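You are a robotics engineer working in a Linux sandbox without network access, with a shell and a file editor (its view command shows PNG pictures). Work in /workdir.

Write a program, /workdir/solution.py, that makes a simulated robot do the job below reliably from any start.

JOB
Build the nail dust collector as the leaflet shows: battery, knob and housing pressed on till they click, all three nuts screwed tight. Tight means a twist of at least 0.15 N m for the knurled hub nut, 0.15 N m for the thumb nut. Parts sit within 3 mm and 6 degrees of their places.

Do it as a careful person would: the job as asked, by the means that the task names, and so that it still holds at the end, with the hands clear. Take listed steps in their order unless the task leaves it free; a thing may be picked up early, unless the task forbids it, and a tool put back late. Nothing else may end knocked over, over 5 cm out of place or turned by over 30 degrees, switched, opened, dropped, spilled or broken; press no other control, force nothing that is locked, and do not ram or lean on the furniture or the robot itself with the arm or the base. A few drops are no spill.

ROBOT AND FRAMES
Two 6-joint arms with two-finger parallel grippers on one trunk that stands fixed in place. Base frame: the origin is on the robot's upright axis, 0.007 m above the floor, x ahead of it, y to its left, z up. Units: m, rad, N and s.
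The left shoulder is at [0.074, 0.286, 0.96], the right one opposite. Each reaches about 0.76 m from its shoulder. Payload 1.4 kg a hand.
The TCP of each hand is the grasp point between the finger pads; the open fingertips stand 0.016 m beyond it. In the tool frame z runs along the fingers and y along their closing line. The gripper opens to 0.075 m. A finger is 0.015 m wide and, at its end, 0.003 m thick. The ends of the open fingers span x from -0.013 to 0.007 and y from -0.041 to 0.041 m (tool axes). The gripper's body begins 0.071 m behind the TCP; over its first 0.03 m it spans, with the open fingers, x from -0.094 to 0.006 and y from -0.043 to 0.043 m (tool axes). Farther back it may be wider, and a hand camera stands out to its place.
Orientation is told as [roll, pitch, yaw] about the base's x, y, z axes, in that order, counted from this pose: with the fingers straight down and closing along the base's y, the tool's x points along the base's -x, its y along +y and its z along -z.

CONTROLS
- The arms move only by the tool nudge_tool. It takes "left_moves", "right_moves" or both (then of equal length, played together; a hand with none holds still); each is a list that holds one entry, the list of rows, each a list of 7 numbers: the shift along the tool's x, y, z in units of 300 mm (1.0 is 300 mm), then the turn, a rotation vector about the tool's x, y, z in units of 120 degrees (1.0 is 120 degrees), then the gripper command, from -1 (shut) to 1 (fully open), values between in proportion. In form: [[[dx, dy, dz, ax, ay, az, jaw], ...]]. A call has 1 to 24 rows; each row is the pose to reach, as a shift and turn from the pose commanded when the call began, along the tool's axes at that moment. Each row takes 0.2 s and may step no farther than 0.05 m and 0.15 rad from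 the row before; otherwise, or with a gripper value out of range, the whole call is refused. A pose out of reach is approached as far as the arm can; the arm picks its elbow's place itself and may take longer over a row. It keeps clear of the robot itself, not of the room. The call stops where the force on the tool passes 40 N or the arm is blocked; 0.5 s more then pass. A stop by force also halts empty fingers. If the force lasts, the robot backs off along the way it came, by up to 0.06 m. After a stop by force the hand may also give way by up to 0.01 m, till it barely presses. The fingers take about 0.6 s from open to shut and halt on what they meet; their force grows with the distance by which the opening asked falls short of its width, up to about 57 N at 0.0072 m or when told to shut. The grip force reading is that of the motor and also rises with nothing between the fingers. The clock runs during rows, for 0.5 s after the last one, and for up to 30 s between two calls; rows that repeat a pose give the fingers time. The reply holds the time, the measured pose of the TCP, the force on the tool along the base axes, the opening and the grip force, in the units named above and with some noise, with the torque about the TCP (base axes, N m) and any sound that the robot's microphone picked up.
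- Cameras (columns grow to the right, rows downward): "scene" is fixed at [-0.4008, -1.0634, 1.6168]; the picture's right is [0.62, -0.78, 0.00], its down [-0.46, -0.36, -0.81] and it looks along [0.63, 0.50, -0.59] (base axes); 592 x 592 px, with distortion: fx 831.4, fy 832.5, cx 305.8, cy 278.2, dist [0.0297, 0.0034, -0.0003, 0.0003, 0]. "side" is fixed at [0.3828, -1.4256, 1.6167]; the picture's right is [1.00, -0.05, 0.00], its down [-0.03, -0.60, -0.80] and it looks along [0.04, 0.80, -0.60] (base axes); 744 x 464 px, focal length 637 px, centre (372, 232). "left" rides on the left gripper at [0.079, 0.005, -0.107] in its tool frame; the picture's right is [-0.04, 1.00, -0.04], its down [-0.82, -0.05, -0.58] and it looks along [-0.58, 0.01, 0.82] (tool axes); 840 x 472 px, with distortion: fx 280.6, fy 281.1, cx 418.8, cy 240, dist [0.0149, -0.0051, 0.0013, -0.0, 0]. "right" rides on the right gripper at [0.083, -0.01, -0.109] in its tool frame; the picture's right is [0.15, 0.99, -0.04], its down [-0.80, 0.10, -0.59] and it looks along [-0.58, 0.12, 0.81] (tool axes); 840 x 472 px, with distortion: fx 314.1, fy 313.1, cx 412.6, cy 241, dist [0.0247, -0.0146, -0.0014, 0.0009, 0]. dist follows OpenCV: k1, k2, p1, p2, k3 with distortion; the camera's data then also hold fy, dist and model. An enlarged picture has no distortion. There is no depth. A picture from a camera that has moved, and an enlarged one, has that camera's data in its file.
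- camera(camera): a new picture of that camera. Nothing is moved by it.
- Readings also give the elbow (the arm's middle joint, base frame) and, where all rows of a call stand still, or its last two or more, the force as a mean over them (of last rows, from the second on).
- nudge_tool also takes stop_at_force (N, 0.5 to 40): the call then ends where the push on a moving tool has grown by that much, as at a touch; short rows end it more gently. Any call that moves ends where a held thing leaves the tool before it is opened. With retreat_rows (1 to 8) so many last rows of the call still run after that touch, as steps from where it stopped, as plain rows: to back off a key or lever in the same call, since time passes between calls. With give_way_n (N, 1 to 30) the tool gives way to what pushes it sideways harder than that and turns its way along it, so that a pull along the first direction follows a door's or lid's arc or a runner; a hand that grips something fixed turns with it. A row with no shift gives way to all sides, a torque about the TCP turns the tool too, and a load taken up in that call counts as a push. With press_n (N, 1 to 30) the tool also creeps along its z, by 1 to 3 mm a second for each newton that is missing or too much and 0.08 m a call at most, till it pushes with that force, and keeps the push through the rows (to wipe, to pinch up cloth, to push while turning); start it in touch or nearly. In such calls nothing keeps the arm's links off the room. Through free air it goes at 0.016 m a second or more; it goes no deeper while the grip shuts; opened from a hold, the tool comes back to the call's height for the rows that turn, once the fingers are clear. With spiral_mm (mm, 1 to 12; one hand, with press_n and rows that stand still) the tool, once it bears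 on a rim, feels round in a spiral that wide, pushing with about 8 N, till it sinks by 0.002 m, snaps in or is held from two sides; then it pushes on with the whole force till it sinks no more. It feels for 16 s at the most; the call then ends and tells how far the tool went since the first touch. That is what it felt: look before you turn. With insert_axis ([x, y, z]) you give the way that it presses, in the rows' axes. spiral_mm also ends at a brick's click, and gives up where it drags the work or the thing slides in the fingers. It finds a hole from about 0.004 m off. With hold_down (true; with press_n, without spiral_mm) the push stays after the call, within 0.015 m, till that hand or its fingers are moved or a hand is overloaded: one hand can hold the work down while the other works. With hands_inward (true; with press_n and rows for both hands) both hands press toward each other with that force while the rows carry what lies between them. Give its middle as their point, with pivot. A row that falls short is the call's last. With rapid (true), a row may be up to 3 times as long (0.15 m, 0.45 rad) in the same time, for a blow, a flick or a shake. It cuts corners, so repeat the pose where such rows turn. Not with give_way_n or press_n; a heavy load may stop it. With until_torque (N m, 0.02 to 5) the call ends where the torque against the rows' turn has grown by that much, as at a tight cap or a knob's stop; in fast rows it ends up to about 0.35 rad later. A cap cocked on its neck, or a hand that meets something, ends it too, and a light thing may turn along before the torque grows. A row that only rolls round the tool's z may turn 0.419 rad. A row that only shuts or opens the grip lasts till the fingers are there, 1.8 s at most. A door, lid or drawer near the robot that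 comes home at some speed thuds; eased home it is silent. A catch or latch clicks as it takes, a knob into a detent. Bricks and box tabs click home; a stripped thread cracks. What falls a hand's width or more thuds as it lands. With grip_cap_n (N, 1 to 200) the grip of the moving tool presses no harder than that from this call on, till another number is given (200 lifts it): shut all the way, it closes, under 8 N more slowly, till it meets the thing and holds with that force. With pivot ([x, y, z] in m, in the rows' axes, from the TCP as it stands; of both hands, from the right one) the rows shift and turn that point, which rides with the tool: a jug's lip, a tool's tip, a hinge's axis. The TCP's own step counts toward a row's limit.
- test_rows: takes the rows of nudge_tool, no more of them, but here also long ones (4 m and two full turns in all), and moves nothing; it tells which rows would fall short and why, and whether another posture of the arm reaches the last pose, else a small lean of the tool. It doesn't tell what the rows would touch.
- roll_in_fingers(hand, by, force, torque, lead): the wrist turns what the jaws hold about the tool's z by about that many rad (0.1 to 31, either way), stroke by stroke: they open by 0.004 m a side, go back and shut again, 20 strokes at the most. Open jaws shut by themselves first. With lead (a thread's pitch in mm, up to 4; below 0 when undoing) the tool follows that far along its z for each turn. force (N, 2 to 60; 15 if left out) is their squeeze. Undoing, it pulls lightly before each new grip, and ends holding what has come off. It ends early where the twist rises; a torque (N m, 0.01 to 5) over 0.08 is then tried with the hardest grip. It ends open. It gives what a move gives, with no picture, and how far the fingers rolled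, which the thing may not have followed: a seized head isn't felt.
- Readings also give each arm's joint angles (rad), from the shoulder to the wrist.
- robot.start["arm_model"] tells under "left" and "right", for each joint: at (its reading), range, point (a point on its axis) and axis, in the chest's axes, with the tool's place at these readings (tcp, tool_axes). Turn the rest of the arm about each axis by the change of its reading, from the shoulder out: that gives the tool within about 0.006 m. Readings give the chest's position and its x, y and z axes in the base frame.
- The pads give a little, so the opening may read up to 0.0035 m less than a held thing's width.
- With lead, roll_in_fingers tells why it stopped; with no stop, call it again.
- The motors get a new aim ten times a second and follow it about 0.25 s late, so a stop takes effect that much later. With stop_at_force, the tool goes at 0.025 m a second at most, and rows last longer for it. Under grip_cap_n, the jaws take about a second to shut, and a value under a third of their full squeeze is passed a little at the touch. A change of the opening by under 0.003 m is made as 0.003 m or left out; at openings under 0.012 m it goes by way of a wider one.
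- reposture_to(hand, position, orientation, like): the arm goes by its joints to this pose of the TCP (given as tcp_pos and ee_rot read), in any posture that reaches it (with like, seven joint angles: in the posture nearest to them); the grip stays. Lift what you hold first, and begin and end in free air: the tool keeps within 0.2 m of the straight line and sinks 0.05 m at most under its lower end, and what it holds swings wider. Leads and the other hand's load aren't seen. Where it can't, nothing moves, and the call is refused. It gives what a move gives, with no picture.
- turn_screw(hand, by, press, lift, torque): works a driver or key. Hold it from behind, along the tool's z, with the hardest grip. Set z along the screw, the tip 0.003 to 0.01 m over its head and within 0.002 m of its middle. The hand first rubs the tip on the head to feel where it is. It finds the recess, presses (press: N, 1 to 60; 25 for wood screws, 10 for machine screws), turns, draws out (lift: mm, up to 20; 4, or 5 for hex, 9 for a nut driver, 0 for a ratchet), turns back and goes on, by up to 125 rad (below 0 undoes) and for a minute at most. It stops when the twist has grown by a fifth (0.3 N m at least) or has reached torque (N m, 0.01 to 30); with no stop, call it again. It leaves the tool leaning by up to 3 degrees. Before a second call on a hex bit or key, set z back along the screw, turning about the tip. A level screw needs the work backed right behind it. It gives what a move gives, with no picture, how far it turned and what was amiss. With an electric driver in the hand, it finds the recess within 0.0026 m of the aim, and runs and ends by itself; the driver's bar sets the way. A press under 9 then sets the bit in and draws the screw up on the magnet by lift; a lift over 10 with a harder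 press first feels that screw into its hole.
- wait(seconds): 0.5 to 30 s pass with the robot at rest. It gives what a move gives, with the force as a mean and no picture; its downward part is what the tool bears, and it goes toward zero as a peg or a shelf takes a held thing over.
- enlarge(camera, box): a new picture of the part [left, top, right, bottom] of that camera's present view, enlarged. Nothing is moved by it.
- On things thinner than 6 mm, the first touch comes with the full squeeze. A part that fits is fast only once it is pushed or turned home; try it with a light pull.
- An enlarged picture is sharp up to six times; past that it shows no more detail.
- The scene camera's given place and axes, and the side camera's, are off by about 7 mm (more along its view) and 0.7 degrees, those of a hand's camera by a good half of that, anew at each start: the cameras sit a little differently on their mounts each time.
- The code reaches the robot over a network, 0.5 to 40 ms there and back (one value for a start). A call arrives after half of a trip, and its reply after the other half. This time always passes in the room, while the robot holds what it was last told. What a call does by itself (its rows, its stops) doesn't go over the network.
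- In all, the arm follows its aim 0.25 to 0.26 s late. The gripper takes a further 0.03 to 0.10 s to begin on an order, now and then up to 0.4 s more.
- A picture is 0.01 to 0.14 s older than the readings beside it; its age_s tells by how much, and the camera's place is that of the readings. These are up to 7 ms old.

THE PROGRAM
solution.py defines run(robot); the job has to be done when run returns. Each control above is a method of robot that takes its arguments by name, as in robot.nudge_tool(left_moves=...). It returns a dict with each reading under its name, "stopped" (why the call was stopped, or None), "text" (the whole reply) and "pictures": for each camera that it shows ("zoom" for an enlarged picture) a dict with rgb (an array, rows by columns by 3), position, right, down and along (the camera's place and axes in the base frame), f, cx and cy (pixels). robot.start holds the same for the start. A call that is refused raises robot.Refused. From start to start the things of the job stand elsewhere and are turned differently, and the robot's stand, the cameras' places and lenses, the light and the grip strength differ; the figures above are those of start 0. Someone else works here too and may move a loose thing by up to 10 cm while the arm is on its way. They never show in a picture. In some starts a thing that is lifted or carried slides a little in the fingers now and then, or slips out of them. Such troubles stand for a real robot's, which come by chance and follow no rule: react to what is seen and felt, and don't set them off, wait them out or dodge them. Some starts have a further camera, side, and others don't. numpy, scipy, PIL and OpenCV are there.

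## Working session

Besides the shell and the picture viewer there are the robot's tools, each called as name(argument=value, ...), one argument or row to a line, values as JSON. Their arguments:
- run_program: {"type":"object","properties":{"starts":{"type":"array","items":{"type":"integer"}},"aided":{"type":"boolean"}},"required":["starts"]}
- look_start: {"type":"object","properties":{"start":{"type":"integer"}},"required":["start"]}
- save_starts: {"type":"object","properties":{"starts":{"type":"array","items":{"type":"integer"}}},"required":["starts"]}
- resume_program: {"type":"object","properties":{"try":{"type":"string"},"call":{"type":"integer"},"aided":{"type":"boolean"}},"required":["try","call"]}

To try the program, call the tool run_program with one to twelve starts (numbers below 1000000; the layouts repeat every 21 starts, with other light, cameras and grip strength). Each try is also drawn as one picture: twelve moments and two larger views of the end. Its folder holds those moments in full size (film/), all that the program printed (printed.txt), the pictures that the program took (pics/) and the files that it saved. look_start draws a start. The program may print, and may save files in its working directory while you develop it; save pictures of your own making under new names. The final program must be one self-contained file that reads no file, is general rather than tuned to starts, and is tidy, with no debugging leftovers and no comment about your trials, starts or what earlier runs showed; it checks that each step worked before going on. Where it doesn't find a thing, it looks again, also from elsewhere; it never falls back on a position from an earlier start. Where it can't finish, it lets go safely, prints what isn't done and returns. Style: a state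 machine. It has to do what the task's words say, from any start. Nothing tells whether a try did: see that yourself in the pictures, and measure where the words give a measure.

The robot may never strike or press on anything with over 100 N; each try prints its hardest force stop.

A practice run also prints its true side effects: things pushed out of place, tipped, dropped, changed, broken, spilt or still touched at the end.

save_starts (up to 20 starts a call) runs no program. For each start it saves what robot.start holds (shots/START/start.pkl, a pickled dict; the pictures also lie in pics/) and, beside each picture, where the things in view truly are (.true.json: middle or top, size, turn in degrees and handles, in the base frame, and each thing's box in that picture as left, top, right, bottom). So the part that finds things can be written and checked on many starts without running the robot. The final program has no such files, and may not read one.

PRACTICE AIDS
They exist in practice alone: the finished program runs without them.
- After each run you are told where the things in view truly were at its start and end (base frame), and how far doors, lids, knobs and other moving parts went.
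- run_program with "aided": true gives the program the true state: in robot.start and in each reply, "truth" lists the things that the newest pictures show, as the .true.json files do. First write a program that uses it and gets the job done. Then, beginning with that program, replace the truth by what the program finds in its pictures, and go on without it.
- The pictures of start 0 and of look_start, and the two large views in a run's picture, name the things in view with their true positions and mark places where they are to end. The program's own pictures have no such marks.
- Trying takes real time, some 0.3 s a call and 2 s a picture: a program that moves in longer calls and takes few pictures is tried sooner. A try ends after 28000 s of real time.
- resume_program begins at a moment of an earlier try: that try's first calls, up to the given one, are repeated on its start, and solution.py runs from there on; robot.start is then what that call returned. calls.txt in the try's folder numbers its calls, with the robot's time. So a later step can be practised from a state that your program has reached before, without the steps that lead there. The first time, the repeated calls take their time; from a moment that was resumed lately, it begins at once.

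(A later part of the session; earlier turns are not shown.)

View /tmp/m.png

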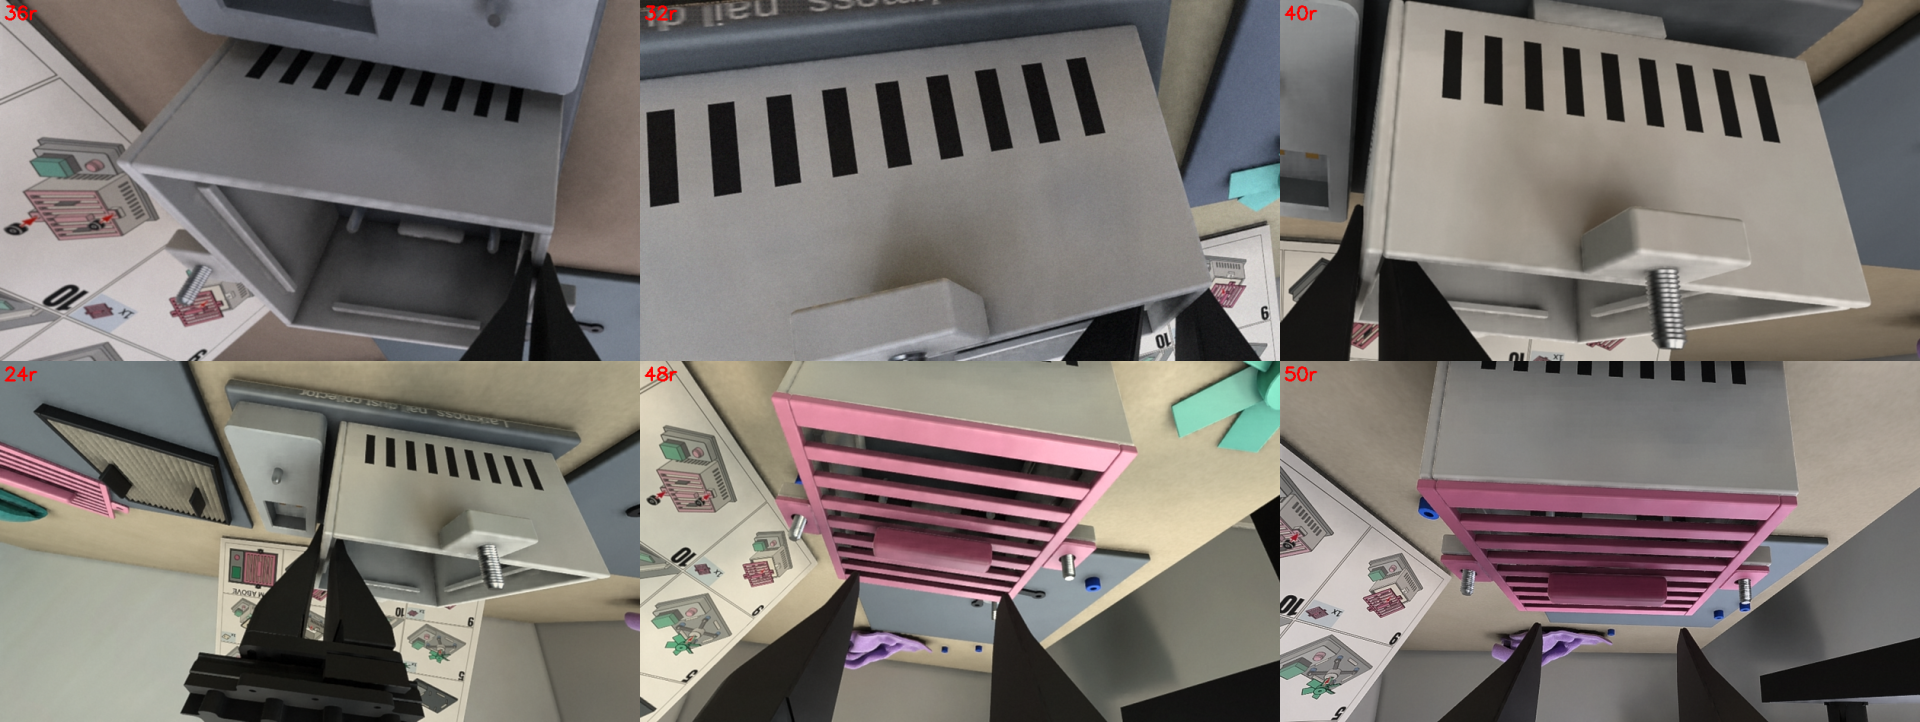

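```bash
cd /workdir && wc -l src/*.py exp/*.py tools/*.py && cat src/00_geometry.py src/10_arm.py src/20_shape.py src/22_hand.py
```

```text
   119 src/00_geometry.py
    45 src/10_arm.py
   153 src/20_shape.py
    26 src/22_hand.py
   111 src/25_parts.py
   216 src/30_vision.py
   102 src/40_belief.py
   116 src/45_motion.py
    88 src/50_kit.py
   111 src/55_world.py
   107 src/60_plan.py
    38 exp/dev.py
    38 exp/e1.py
    40 exp/e2.py
    93 exp/p1.py
   190 exp/p2.py
   187 exp/p3.py
    25 exp/simple.py
   110 tools/devmodels.py
  1194 tools/lib.py
    14 tools/mont.py
    27 tools/rlog.py
    49 tools/shapefit.py
    25 tools/show.py
     7 tools/truth.py
  3231 total
"""Builds the nail dust collector with two soft arms and their hand cameras."""
import functools
import itertools
import math

import cv2
import numpy as np
from scipy import ndimage

MM = 1e-3
DEG = math.pi / 180
UP = np.array([0.0, 0.0, 1.0])


# ---------------------------------------------------------------- geometry

def rot_x(a):
    c, s = math.cos(a), math.sin(a)
    return np.array([[1, 0, 0], [0, c, -s], [0, s, c]])


def rot_y(a):
    c, s = math.cos(a), math.sin(a)
    return np.array([[c, 0, s], [0, 1, 0], [-s, 0, c]])


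def rot_z(a):
    c, s = math.cos(a), math.sin(a)
    return np.array([[c, -s, 0], [s, c, 0], [0, 0, 1]])


def rot_exp(w):
    return cv2.Rodrigues(np.array(w, float))[0]


def rot_log(R):
    w = 0.5 * np.array([R[2, 1] - R[1, 2], R[0, 2] - R[2, 0], R[1, 0] - R[0, 1]])
    s, c = math.sqrt(w @ w), (R[0, 0] + R[1, 1] + R[2, 2] - 1) / 2
    if s < 1e-4:
        return w if c > 0 else cv2.Rodrigues(np.array(R, float))[0].ravel()
    return w * (math.atan2(s, c) / s)


def pose(p=(0, 0, 0), R=None):
    T = np.eye(4)
    T[:3, 3] = p
    if R is not None:
        T[:3, :3] = R
    return T


def inv(T):
    return pose(-T[:3, :3].T @ T[:3, 3], T[:3, :3].T)


def apply(T, points):
    return np.asarray(points, float) @ T[:3, :3].T + T[:3, 3]


def shifted(T, d):
    return pose(T[:3, 3] + d, T[:3, :3])


def raised(T, dz):
    return shifted(T, UP * dz)


def nudged(T, d):
    """T shifted by d[:3] and turned about its own origin by d[3:], both in the outer frame's axes."""
    R = rot_exp(d[3:6]) @ T[:3, :3]
    return pose(T[:3, 3] + d[:3], 1.5 * R - 0.5 * R @ R.T @ R)


def gap(A, B):
    """The d for which nudged(B, d) is A."""
    return np.concatenate([A[:3, 3] - B[:3, 3], rot_log(A[:3, :3] @ B[:3, :3].T)])


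def norm(v):
    return math.sqrt(np.dot(v, v))


def unit(v):
    v = np.asarray(v, float)
    return v / np.maximum(np.linalg.norm(v, axis=-1, keepdims=True), 1e-12)


def wrap(a, period=2 * math.pi):
    return (a + period / 2) % period - period / 2


def heading(v):
    return math.atan2(v[1], v[0])


def lean(T):
    return math.acos(min(1.0, max(-1.0, T[2, 2])))


def hand_axes(yaw, tilt=0.0, roll=0.0):
    """Tool axes: fingers down, then tilted ahead (away from the camera's side) and turned about the vertical."""
    return rot_z(yaw) @ rot_y(math.pi - tilt) @ rot_z(roll)



def twice(R):
    return np.kron(np.eye(2), R)


def lever(r):
    """Carries a nudge over to a point at r from its origin."""
    L = np.eye(6)
    L[:3, 3:] = np.cross(r, np.eye(3))
    return L


def spread(shift, turn):
    """Six standard deviations, from one or three in mm and one or three in degrees."""
    return np.concatenate([np.ones(3) * shift * MM, np.ones(3) * turn * DEG])

# ---------------------------------------------------------------- arm kinematics

SHOULDER_OUT, UPPER_ARM, FOREARM, ELBOW_CRANK, WRIST_LINK = 0.02, 0.264, 0.25224, 0.24017, 0.074
WRIST_TO_TCP = np.array([0.044, 0.0, 0.1663])
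JOINT_LOW = np.array([-2.58, -1.53, 0.40, -1.53, -1.53, -2.05])
JOINT_HIGH = np.array([2.58, 2.05, 3.05, 1.53, 1.53, 2.05])


def forward(base, q):
    """Tool pose, and a point and the axis of every joint."""
    R1 = rot_z(q[0])
    R2 = R1 @ rot_y(q[1])
    R3 = R1 @ rot_y(q[1] + q[2] - ELBOW_CRANK)
    R4 = R1 @ rot_y(q[1] + q[2] + q[3])
    R6 = R4 @ rot_x(q[4]) @ rot_z(q[5])
    p2 = base + R1[:, 0] * SHOULDER_OUT
    p3 = p2 + R2[:, 2] * UPPER_ARM
    p4 = p3 + R3[:, 2] * FOREARM
    p5 = p4 + R4[:, 2] * WRIST_LINK
    axes = np.array([UP, R1[:, 1], R1[:, 1], R1[:, 1], R4[:, 0], R6[:, 2]])
    return pose(p5 + R6 @ WRIST_TO_TCP, R6), np.array([base, p2, p3, p4, p5, p5]), axes


def inverse(base, T, margin=0.0):
    """Joint angles for a tool pose, or None where it is out of reach. Without a margin no limit is heeded."""
    w = T[:3, 3] - T[:3, :3] @ WRIST_TO_TCP - base
    q1 = heading(w)
    M = rot_z(-q1) @ T[:3, :3]
    pitch = math.atan2(M[0, 2], M[2, 2]) % (2 * math.pi)
    r = math.hypot(w[0], w[1]) - SHOULDER_OUT - WRIST_LINK * math.sin(pitch)
    z = w[2] - WRIST_LINK * math.cos(pitch)
    c = (r * r + z * z - UPPER_ARM ** 2 - FOREARM ** 2) / (2 * UPPER_ARM * FOREARM)
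    if abs(c) > 1 and margin is not None:
        return None
    bend = math.acos(min(1.0, max(-1.0, c)))
    q2 = math.atan2(r, z) - math.atan2(FOREARM * math.sin(bend), UPPER_ARM + FOREARM * c)
    q3 = bend + ELBOW_CRANK
    q = np.array([q1, q2, q3, pitch - q2 - q3, -math.asin(min(1.0, max(-1.0, M[1, 2]))), math.atan2(M[1, 0], M[1, 1])])
    return q if margin is None or leeway(q) > margin else None


def leeway(q):
    return np.minimum(q - JOINT_LOW, JOINT_HIGH - q).min()


# ---------------------------------------------------------------- shapes made of convex solids

BLACK, SLATE, GREY, WHITE, STEEL, BLUE, PINK, GREEN, BRASS, HOLE, CREASE = range(11)


class Shape:
    """Convex solids with sample points on their edges. It is described in mm and kept in m."""

    def __init__(self, spacing, creases=True):
        self.spacing, self.creases = spacing, creases
        self.solids, self.samples = [], []

    def _edge(self, a, b, n1, n2, radius, material, side=0, owner=None):
        count = max(1, int(norm(b - a) / self.spacing + 0.37))
        owner = len(self.solids) if owner is None else owner
        for t in (np.arange(count) + 0.5) / count:
            self.samples.append([*(a + (b - a) * t), *unit(b - a), *n1, *n2, radius, side, material, owner])

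    @staticmethod
    def _faces(low, high):
        """Outward normals of the sides, the bottom and the top between two rings, and a point of each."""
        sides = np.cross(np.roll(low + high, -1, 0) - low - high, np.roll(high - low, -1, 0) + high - low)
        normals = unit(np.vstack([sides] + [np.cross(r[1] - r[0], r[2] - r[1]) for r in (low, high)]))
        points = np.vstack([(np.roll(low + high, -1, 0) + low + high) / 4, low.mean(0), high.mean(0)])
        normals *= np.sign(np.sum(normals * (points - (low + high).mean(0) / 2), 1))[:, None]
        return normals, points

    def _solid(self, low, high, material, grow=0.0):
        normals, points = self._faces(low, high)
        corners = np.vstack([low, high])
        corners = corners + grow * np.sign(corners - corners.mean(0))
        self.solids.append((normals, np.sum(normals * points, 1) + grow, material, corners))

    def prism(self, low, high, material, radius=0.0, edges="xyz"):
        """Edges: x and y name alternate edges of both rings, t those of the top ring, z those between the rings."""
        low, high = np.array(low, float), np.array(high, float)
        n, _ = self._faces(low, high)
        count = len(low)
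        for i in range(count):
            j = (i + 1) % count
            if "xy"[i % 2] in edges:
                self._edge(low[i], low[j], n[i], n[-2], radius, material)
            if "xy"[i % 2] in edges or "t" in edges:
                self._edge(high[i], high[j], n[i], n[-1], radius, material)
            if "z" in edges:
                self._edge(low[j], high[j], n[i], n[j], radius, material)
        self._solid(low, high, material, radius)

    def box(self, x, y, z, material, radius=0.0, edges="xyz", place=np.eye(4)):
        (x0, x1), (y0, y1), (z0, z1) = [(min(s) + radius, max(s) - radius) for s in (x, y, z)]
        rings = [apply(place, [(x0, y0, h), (x1, y0, h), (x1, y1, h), (x0, y1, h)]) for h in (z0, z1)]
        self.prism(*rings, material, radius, edges)

    def _rim(self, centre, radius, flat, outward, material, bevel=0.0, owner=None):
        count = max(12, int(2 * math.pi * radius / self.spacing + 0.37))
        for a in np.arange(count) * 2 * math.pi / count:
            R = rot_z(a)
            p = np.array(centre, float) + R[:, 0] * (radius - bevel) - UP * flat * bevel
            self._edge(p - R[:, 1] * 0.01, p + R[:, 1] * 0.01, UP * flat, R @ outward, bevel, material, owner=owner)

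    def cylinder(self, x, y, z, radius, material, top_radius=None, edges="btz", bevel=0.0):
        """Edges: b names the bottom rim, t the top rim, z the sides."""
        top_radius = top_radius or radius
        outward = unit([z[1] - z[0], 0, radius - top_radius])
        if "b" in edges:
            self._rim((x, y, z[0]), radius, -1, outward, material, bevel)
        if "t" in edges:
            self._rim((x, y, z[1]), top_radius, 1, outward, material, bevel)
        if "z" in edges:
            for side in (-1, 1):
                self._edge(np.array([x, y, z[0] + bevel]), np.array([x, y, z[1] - bevel]), UP, UP, radius, material, side)
        ring = np.array([rot_z(a)[:, 0] for a in np.arange(14) * math.pi / 7])
        self._solid(ring * radius + (x, y, z[0]), ring * top_radius + (x, y, z[1]), material)

    def pin(self, x, y, z):
        self.cylinder(x, y, (z[0], z[1] - 2), 3, STEEL, edges="z")
        self.cylinder(x, y, (z[1] - 2, z[1]), 3, STEEL, 1.7, edges="t")

    def hole(self, x, y, z, radius, facing=1, material=HOLE):
        self._rim((x, y, z), radius, facing, np.array([1.0, 0, 0]), material, owner=-1)

    def patch(self, x, y, z, material, place=np.eye(4)):
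        """A rectangle drawn on a face that looks along z."""
        ring = apply(place, [(x[0], y[0], z), (x[1], y[0], z), (x[1], y[1], z), (x[0], y[1], z)])
        for a, b in zip(ring, np.roll(ring, -1, 0)):
            self._edge(a, b, place[:3, 2], unit((a + b) / 2 - ring.mean(0)), 0.0, material, owner=-1)

    def done(self):
        s = np.array(self.samples).reshape(-1, 16)
        s = s[np.random.default_rng(0).permutation(len(s))]
        self.anchor, self.tangent, self.n1, self.n2 = s[:, 0:3] * MM, s[:, 3:6], s[:, 6:9], s[:, 9:12]
        self.radius, self.side = s[:, 12] * MM, s[:, 13]
        self.material, self.owner = s[:, 14].astype(int), s[:, 15].astype(int)
        self.normals = np.vstack([solid[0] for solid in self.solids])
        self.offsets = np.concatenate([solid[1] for solid in self.solids]) * MM
        self.first = np.cumsum([0] + [len(solid[1]) for solid in self.solids[:-1]])
        self.materials = np.array([solid[2] for solid in self.solids])
        self.corners = np.vstack([solid[3] for solid in self.solids]) * MM
        self.low, self.high = self.corners.min(0), self.corners.max(0)
        self.middle = (self.low + self.high) / 2
        self.extent = np.linalg.norm(self.corners - self.middle, axis=1).max()
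        self.probes = np.vstack([self.corners, self.anchor[:150]])
        return self

    def hits(self, eye, points):
        """For each solid and ray from the eye, where the ray enters: 1 is at its point, inf is a miss."""
        along = (self.normals @ (points - eye).T).astype(np.float32)
        along[np.abs(along) < 1e-9] = 1e-9
        t = (self.offsets - self.normals @ eye).astype(np.float32)[:, None] / along
        inward, outward = np.where(along < 0, t, -np.inf), np.where(along > 0, t, np.inf)
        spans = list(zip(self.first, [*self.first[1:], None]))
        enter = np.array([inward[a:b].max(0) for a, b in spans])
        leave = np.array([outward[a:b].min(0) for a, b in spans])
        return np.where((enter < leave) & (enter > 0), enter, np.inf)

    def distance(self, points):
        """How far at least the points are from the shape; below zero inside it."""
        beyond = points @ self.normals.T - self.offsets
        return np.maximum.reduceat(beyond, self.first, axis=1).min(1)

    def outline(self, eye):
        """Edge points as seen from the eye: places, directions across the edge, materials, and which are in view."""
        ray = eye - self.anchor
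        across = np.cross(self.tangent, ray)
        clear = np.linalg.norm(across, axis=1)
        across, ray = unit(across), unit(ray)
        f1, f2 = np.sum(self.n1 * ray, 1), np.sum(self.n2 * ray, 1)
        drawn, smooth = self.owner < 0, self.side != 0
        outward = np.where(drawn[:, None], self.n2, self.n1 + self.n2)
        across *= np.where(smooth, self.side, np.sign(np.sum(across * outward, 1) + 1e-9))[:, None]
        crease = ~drawn & ~smooth & (f1 > 0.15) & (f2 > 0.15) & (self.radius < 1.1 * MM)
        shown = np.where(drawn, f1 > 0.2, np.where(smooth, clear > 2.5 * self.radius, (f1 * f2 < 0) | crease))
        grazing = np.minimum(self.radius / np.maximum(clear, 1e-9), 0.9)[:, None]
        toward = unit(ray - self.tangent * np.sum(ray * self.tangent, 1)[:, None])
        points = self.anchor + self.radius[:, None] * np.where(
            crease[:, None], unit(outward), across * np.sqrt(1 - grazing ** 2) + toward * grazing)
        return points, across, np.where(crease, CREASE, self.material), shown



def separation(a, b, limit):
    """About how far apart two bodies (shape, scale, pose) are, up to the limit."""
    for (shape, scale, T), (other, other_scale, other_T) in ((a, b), (b, a)):
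        relative = inv(T) @ other_T
        if norm(apply(relative, other.middle * other_scale) - shape.middle * scale) > (
                shape.extent * scale + other.extent * other_scale + limit):
            break
        points = apply(relative, other.probes * other_scale) / scale
        points = points[np.all((points > shape.low - abs(limit)) & (points < shape.high + abs(limit)), 1)]
        if len(points):
            limit = min(limit, shape.distance(points).min() * scale)
    return limit


# ---------------------------------------------------------------- the hand, in mm in the tool frame

# Sections of a finger: z, front x, back x, and its inner and outer face counted from the opening.
FINGER = [(16.2, 6.3, -2.6, 0.6, 1.9), (14.7, 7.0, -5.5, 0.0, 2.8), (-10.5, 6.5, -27.7, 0.6, 7.6),
          (-16.5, 6.9, -33.0, 1.1, 9.5), (-47.2, 6.9, -66.0, 3.5, 22.4), (-53.6, 8.3, -87.7, 2.7, 23.7)]
PINCH = np.array([0.0, 0.0, 10 * MM])
FULL_OPENING = 0.075


@functools.lru_cache(maxsize=None)
def hand_shape(opening, body=True, fine=False):
    s = Shape(1.0, creases=False)
    for k in (-1, 1):
        rings = [[(x, k * (opening / 2 + y), z) for x, y in ((f, i), (f, o), (b, i + 0.6 * (o - i)), (b, i))]
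                 for z, f, b, i, o in FINGER]
        for j, (low, high) in enumerate(zip(rings[1:], rings)):
            s.spacing = (1.2 if j else 0.25) if fine else 30
            s.prism(low, high, BLACK, edges="z" if j else "zt")
    if body:
        s.box((-94, 8), (-62, 62), (-101, -60), BLACK)
        s.box((-78, -10), (-34, 34), (-200, -101), BLACK)
        s.box((-10, 80), (-8, 8), (-125, -100), BLACK, edges="x")
        s.box((-16, 16), (-20, 20), (-16, 16), BLACK, place=pose((81, 0, -108), rot_y(-35 * DEG)))
    return s.done()
```

```bash
cd /workdir && cat src/25_parts.py src/30_vision.py
```

```text
# ---------------------------------------------------------------- the kit, in mm at its nominal size

FAN_X, POST, PLATE_TOP, POD_TOP, BAY_FLOOR, STUD_Y = -28, 40, 12, 32, 18, 71
BAY, KNOB_SHAFT = (68, 26), (68, -36)


def span(half, middle=0.0):
    return middle - half, middle + half


def quarter_turns(x=0.0, first=0.0):
    return [pose((x, 0, 0), rot_z(first + k * math.pi / 2)) for k in range(4)]


def chassis_shape():
    s = Shape(2.5)
    s.box(span(100), span(70), (0, PLATE_TOP), SLATE, 3.5)
    s.box((41, 95), span(59), (PLATE_TOP - 0.5, POD_TOP), GREY, 0.4, edges="y")
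    s.box((46, 90), span(64), (PLATE_TOP - 0.5, POD_TOP), GREY, 0.4, edges="x")
    for x, y in itertools.product((46, 90), span(59)):
        s.cylinder(x, y, (PLATE_TOP, POD_TOP), 5, GREY, edges="z")
    s.patch(span(17.3, BAY[0]), span(23.3, BAY[1]), POD_TOP, HOLE)
    s.pin(*KNOB_SHAFT, (POD_TOP, 44))
    for place in quarter_turns(FAN_X):
        s.pin(*apply(place, (POST, POST, 0))[:2], (PLATE_TOP, 34))
        s.box(span(1.4, 55.8), span(20), (10, 20), WHITE, 1.3, place=place)
    return s.done()


def housing_shape():
    s = Shape(3)
    for k, place in enumerate(quarter_turns()):
        s.box((58, 62), span(62), (0, 72), GREY, 0.5, "yz" if k % 2 else "y", place)
        s.box((54, 58), span(40), (59, 62), GREY, 0.0, "", place)
        for i in range(-4, 5):
            s.patch((-29, -7), span(2.45, 11 * i), 62, BLACK, place @ pose(R=rot_y(math.pi / 2)))
    for k in (-1, 1):
        s.box(span(12), (k * 61, k * 80), (62, 72), GREY, 1.0)
        s.pin(0, k * STUD_Y, (72, 90))
    return s.done()


def filter_shape():
    s = Shape(2.5)
    for place in quarter_turns():
        s.box((53.3, 57.3), span(57.3), (0, 10), BLACK, 0.6, "y", place)
    s.box(span(53.3), span(53.3), (0, 8), WHITE, edges="")
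    for k in (-1, 1):
        s.box(span(1.4, k * 35), span(16), (0, 26), BLACK, 0.6)
    return s.done()


def grille_shape():
    s = Shape(2.5)
    for k in (-1, 1):
        s.box(span(62), (k * 56, k * 62), (0, 4), PINK, 0.6, "x")
        s.box((k * 53.2, k * 62), span(57), (0, 4), PINK, 0.6, "y")
        s.box(span(12), (k * 59, k * 80), (0, 4), PINK, 1.2)
        s.hole(0, k * STUD_Y, 4, 3.6)
    for i in range(-3, 4):
        s.box(span(3, 14 * i), span(57), (0, 4), PINK, 0.6, "y")
    s.box(span(6), span(30), (4, 18), PINK, 3)
    return s.done()


def motor_shape():
    s = Shape(1.5)
    for place in quarter_turns(first=math.pi / 4):
        x, y, _ = apply(place, (POST * math.sqrt(2), 0, 0))
        s.box((16, 50.5), span(5), (0, 4), BLACK, 0.6, "x", place)
        s.cylinder(x, y, (0, 4), 8, BLACK, bevel=0.5)
        s.hole(x, y, 4, 3.6, material=CREASE)
    s.cylinder(0, 0, (0, 18), 17, STEEL, edges="tz", bevel=0.6)
    s.pin(0, 0, (18, 47))
    return s.done()


def impeller_shape():
    s = Shape(1.5)
    s.cylinder(0, 0, (0, 18), 16, GREEN, bevel=0.5)
    s.hole(0, 0, 18, 3.35)
    s.hole(0, 0, 0, 3.35, -1)
    for k in range(6):
        s.box((14, 47), span(10), span(1), GREEN, 0.7, place=pose((0, 0, 5.5), rot_z(k * math.pi / 3) @ rot_x(24 * DEG)))
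    return s.done()


def battery_shape():
    s = Shape(1.5)
    s.box(span(17), span(23), (0, 30), BLACK, 0.5)
    s.box(span(17), span(23), (29, 44), GREEN, 3.5)
    return s.done()


def knob_shape():
    s = Shape(0.7)
    s.cylinder(0, 0, (0, 14), 11, PINK, edges="bz", bevel=1.0)
    s.cylinder(0, 0, (13, 14), 11, PINK, edges="t")
    s.cylinder(0, 0, (14, 16), 11, PINK, 9, edges="t")
    s.hole(0, 0, 0, 3.35, -1)
    return s.done()


def ring_shape(radius, height, material):
    s = Shape(0.6)
    s.cylinder(0, 0, (0, height), radius, material, bevel=0.5)
    s.hole(0, 0, height, 3.35)
    s.hole(0, 0, 0, 3.35, -1)
    return s.done()


# ---------------------------------------------------------------- pictures and edge fitting

def ramp(x, low, high):
    return np.clip((x - low) / (high - low), 0, 1)


def likeness(rgb, material):
    """How well colours suit a material (0 to 1), and a value that falls where the material ends."""
    r, g, b = np.moveaxis(np.log(rgb + 12), -1, 0)
    light = (r + g + b) / 3
    tint = np.maximum(np.abs(r - g), np.abs(b - g) * 0.8)
    if material == BLUE:
        value = b - (r + g) / 2
        return ramp(value, 0.3, 0.55) * ramp(b - g, 0.15, 0.3), value
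    if material == PINK:
        return ramp(r - g, 0.1, 0.22) * ramp(b - g + 0.25 * (r - g), -0.05, 0.05), r - g + 0.5 * (b - g)
    if material == GREEN:
        return ramp(g - r, 0.14, 0.3) * ramp(g - b, -0.14, -0.03), g - r + 0.3 * (g - b)
    if material == BRASS:
        return np.maximum(ramp(r - b, 0.5, 0.8), ramp(light, 5.2, 5.4) * ramp(r - b, 0.05, 0.2)), None
    if material == BLACK:
        return ramp(-light, -4.75, -4.25) * ramp(-tint, -0.4, -0.25), -light
    if material == SLATE:
        return ramp(-tint, -0.35, -0.2) * ramp(b - r, -0.35, -0.15), b - r - light
    if material == GREY:
        return ramp(-tint, -0.3, -0.17) * ramp(light, 3.9, 4.4) * ramp(b - r, -0.35, -0.2), None
    if material == WHITE:
        return ramp(-tint, -0.3, -0.17) * ramp(light, 4.0, 4.6), light
    return np.ones_like(light), (-light if material == HOLE else None)


def contrast(inside, outside):
    step = inside - outside
    grey = step.mean(-1, keepdims=True)
    return np.sqrt(grey[..., 0] ** 2 + np.sum((step - grey) ** 2, -1))


def edge_response(inside, outside, material):
    """How much two colours look like the inside and the outside of an edge of that material (0 to 1)."""
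    strength = (contrast(inside, outside) / (3.0 + 0.02 * (inside + outside).mean(-1))) ** 2
    suits, value = likeness(inside, material)
    response = strength / (strength + 2) * (0.25 + 0.75 * suits)
    if value is not None:
        response *= 0.15 + 0.85 * ramp(value - likeness(outside, material)[1], -0.02, 0.04)
    return response


class View:
    """An undistorted picture."""

    def __init__(self, picture, gain=1.0):
        self.rgb = picture["rgb"].astype(np.float32) * np.float32(gain)
        self.f = picture["f"]
        self.centre = np.array([picture["cx"], picture["cy"]]) - 0.5
        self.size = np.array(self.rgb.shape[1::-1])
        self.blurred = {}

    def project(self, points):
        return points[..., :2] / np.maximum(points[..., 2:], 1e-3) * self.f + self.centre

    def ray(self, uv):
        return np.append((np.asarray(uv) - self.centre) / self.f, 1.0)

    def contains(self, uv, border=3):
        return np.all((uv > border) & (uv < self.size - 1 - border), -1)

    def colours(self, uv, blur):
        blur = round(blur, 1)
        if blur not in self.blurred:
            self.blurred[blur] = cv2.GaussianBlur(self.rgb, (0, 0), blur)
        return cv2.remap(self.blurred[blur], uv.astype(np.float32), None, cv2.INTER_LINEAR,
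                         borderMode=cv2.BORDER_REPLICATE)


class Outline:
    """The edge points of a shape that a view shows. T and the others' poses are in the camera's frame."""

    def __init__(self, view, shape, scale, T, others=(), most=400, clip=True):
        eye = inv(T)[:3, 3] / scale
        points, across, material, shown = shape.outline(eye)
        self.share = 1 / max(shown.sum(), 1)
        seen = apply(T, points * scale)
        shown &= seen[:, 2] > 0.03
        if clip:
            shown &= view.contains(view.project(seen))
        index = np.flatnonzero(shown)[:3 * most]
        self.share *= shown.sum() / max(len(index), 1)
        points, across, material = points[index], across[index], material[index]
        reach = np.linalg.norm(points - eye, axis=1)
        hidden, behind = np.zeros(len(index), bool), None
        for side in (-0.3 * MM, 0.5 * MM):
            probe = points + across * side
            hits, materials = [shape.hits(eye, probe)], [shape.materials]
            solid = np.flatnonzero(shape.owner[index] >= 0)
            hits[0][shape.owner[index][solid], solid] = np.inf
            probe = apply(T, probe * scale)
            for other, other_scale, other_T in others:
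                middle = apply(other_T, other.middle * other_scale)
                if len(index) and np.linalg.norm(np.cross(unit(probe), middle), axis=1).min() < other.extent * other_scale:
                    back = inv(other_T)
                    hits.append(other.hits(back[:3, 3] / other_scale, apply(back, probe) / other_scale))
                    materials.append(other.materials)
            hits = np.vstack(hits)
            nearest = (hits.min(0) - 1) * reach
            hidden |= nearest < np.where(shape.owner[index] < 0, -3 * MM, -1.2 * MM)
            behind = np.where(np.isfinite(nearest), np.concatenate(materials)[hits.argmin(0)], -1)
        material = np.where(behind == material, CREASE, material)
        self.share *= np.sum(~hidden)
        keep = np.flatnonzero(~hidden & (shape.creases | (material != CREASE)))[:most]
        self.index, self.points, self.material = index[keep], points[keep] * scale, material[keep]
        self.weight = np.where(self.material == CREASE, 0.4, np.where(self.material == STEEL, 0.6, 1.0))
        self.uv = view.project(apply(T, self.points))
        along = view.project(apply(T, self.points + shape.tangent[self.index] * 1e-4)) - self.uv
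        out = view.project(apply(T, self.points + across[keep] * 1e-4)) - self.uv
        normal = unit(along[:, ::-1] * (1, -1))
        self.normal = normal * np.sign(np.sum(normal * out, 1) + 1e-12)[:, None]


def edge_candidates(view, outline, step, count):
    """Along each point's normal, the four best edges: their distances in pixels and their responses."""
    n = outline.normal
    uv = outline.uv[:, None] + n[:, None] * (np.arange(-count - 2, count + 3) * step)[None, :, None]
    sideways = (n[:, ::-1] * (1, -1))[:, None] * step * 1.7
    colours = sum(view.colours(uv + sideways * k, 0.8 * step) for k in (-1, 0, 1)) / 3
    slope = contrast(colours[:, :-2], colours[:, 2:])
    before, here, after = slope[:, :-2], slope[:, 1:-1], slope[:, 2:]
    response = np.zeros_like(here)
    for material in np.unique(outline.material):
        rows = outline.material == material
        response[rows] = edge_response(colours[rows, :-4], colours[rows, 4:], material)
    response *= (here >= before) & (here > after)
    place = np.arange(-count, count + 1) + np.clip((after - before) / (4 * here - 2 * (before + after) + 1e-6), -1, 1)
    best = np.argsort(-response, 1)[:, :4]
    return np.take_along_axis(place, best, 1) * step, np.take_along_axis(response, best, 1)


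def edge_jacobian(view, outline, T):
    """How the points move along their normals as T is nudged."""
    arm = outline.points @ T[:3, :3].T
    p = arm + T[:3, 3]
    n = outline.normal
    g = np.column_stack([n, -np.sum(n * p[:, :2], 1) / p[:, 2]]) * (view.f / p[:, 2:])
    return np.hstack([g, np.cross(arm, g)]), np.sum((view.project(p) - outline.uv) * n, 1)


class Fit:
    """A shape's pose in the camera's frame, drawn to the picture's edges from a start within reach pixels."""

    def __init__(self, view, shape, scale, start, expected, covariance, others=(), reach=12.0):
        self.T, self.score, self.share, self.count = start, 0.0, 0.0, 0
        firmness = np.linalg.inv(covariance)
        reaches = [reach / 2.5 ** k for k in range(4) if reach / 2.5 ** k > 5.5] + [5.0, 4.0]
        for reach in reaches:
            outline = Outline(view, shape, scale, self.T, others, 500 if reach < 4.5 else 250)
            if len(outline.uv) < 20:
                return
            step = max(1.0, round(reach / 10))
            places, responses = edge_candidates(view, outline, step, int(reach / step) + 1)
            for sigma in np.geomspace(reach / 2.5, reach / 5, 5):
                J, moved = edge_jacobian(view, outline, self.T)
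                misses = places - moved[:, None]
                odds = responses ** 2 * np.exp(-0.5 * (misses / sigma) ** 2)
                total = odds.sum(1)
                miss = np.sum(odds * misses, 1) / (total + 1e-9)
                weight = outline.weight * total / (total + 0.1) / sigma ** 2 * min(1.0, 80 / len(miss))
                self.information, pull = J.T @ (J * weight[:, None]), J.T @ (weight * miss)
                change = np.linalg.solve(self.information + firmness, pull + firmness @ gap(expected, self.T))
                self.T, self.pull = nudged(self.T, change), pull - self.information @ change
        slack = max(1.2, 0.25 * MM * view.f / norm(self.T[:3, 3]))
        self.matched = np.max(responses * np.exp(-0.5 * (misses / slack) ** 2), 1)
        self.score = float(np.average(self.matched, weights=outline.weight))
        self.outline, self.share, self.count = outline, outline.share, len(miss)


def search(view, shape, scale, poses, radius, others=(), best=3, cells=70):
    """Slides the outline of each pose over the picture by up to radius (m). Gives the best (score, pose, reach)."""
    outlines = [(T, Outline(view, shape, scale, T, others, 110, clip=False)) for T in poses]
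    outlines = [(T, o) for T, o in outlines if len(o.uv) > 15]
    if not outlines:
        return []
    middle = apply(poses[0], shape.middle * scale)
    per_metre = view.f / max(middle[2], 0.05)
    step = max(1.0, min(2 * shape.extent / 24, max(2 * shape.extent / cells, 0.8 * MM)) * per_metre)
    span = int(radius * per_metre / step) + 1
    every = np.vstack([o.uv for _, o in outlines]).clip(-0.5 * view.size, 1.5 * view.size)
    origin = every.min(0) - (span + 1) * step
    width, height = ((every.max(0) - origin) / step).astype(int) + span + 3
    grid = origin + np.stack(np.meshgrid(np.arange(width), np.arange(height)), -1) * step
    inside = view.contains(grid, 0)
    maps = {}

    def response_map(material, direction):
        if (material, direction) not in maps:
            n = rot_z(direction * math.pi / 8)[:2, 0] * step
            a, b, c, d = (view.colours(grid + k, 0.6 * step) for k in (-1.2 * n, 1.2 * n, n[::-1] * (1, -1), n[::-1] * (-1, 1)))
            across, along = contrast(a, b), contrast(c, d)
            response = edge_response(a, b, material) * across ** 2 / (across ** 2 + 5 * along ** 2 + 20)
            maps[material, direction] = np.where(inside, response, np.float32(0.2))
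        return maps[material, direction]

    found = []
    for T, outline in outlines:
        cell = np.rint((outline.uv.clip(-0.5 * view.size, 1.5 * view.size) - origin) / step).astype(int) - span
        directions = np.rint(np.arctan2(outline.normal[:, 1], outline.normal[:, 0]) * 8 / math.pi).astype(int) % 16
        total = np.zeros((2 * span + 1, 2 * span + 1), np.float32)
        for (u, v), direction, material, weight in zip(cell.tolist(), directions.tolist(), outline.material.tolist(),
                                                       (outline.weight / outline.weight.sum()).tolist()):
            total += weight * response_map(material, direction)[v:v + 2 * span + 1, u:u + 2 * span + 1]
        peaks = np.argwhere(total == cv2.dilate(total, np.ones((5, 5), np.uint8)))
        centre = apply(T, shape.middle * scale)
        for v, u in peaks[np.argsort(-total[peaks[:, 0], peaks[:, 1]])[:best]]:
            to = view.ray(view.project(centre) + (np.array([u, v]) - span) * step) * centre[2]
            found.append((float(total[v, u]), shifted(T, to - centre), 3.0 * step + 3))
    return sorted(found, key=lambda item: -item[0])[:best]
```

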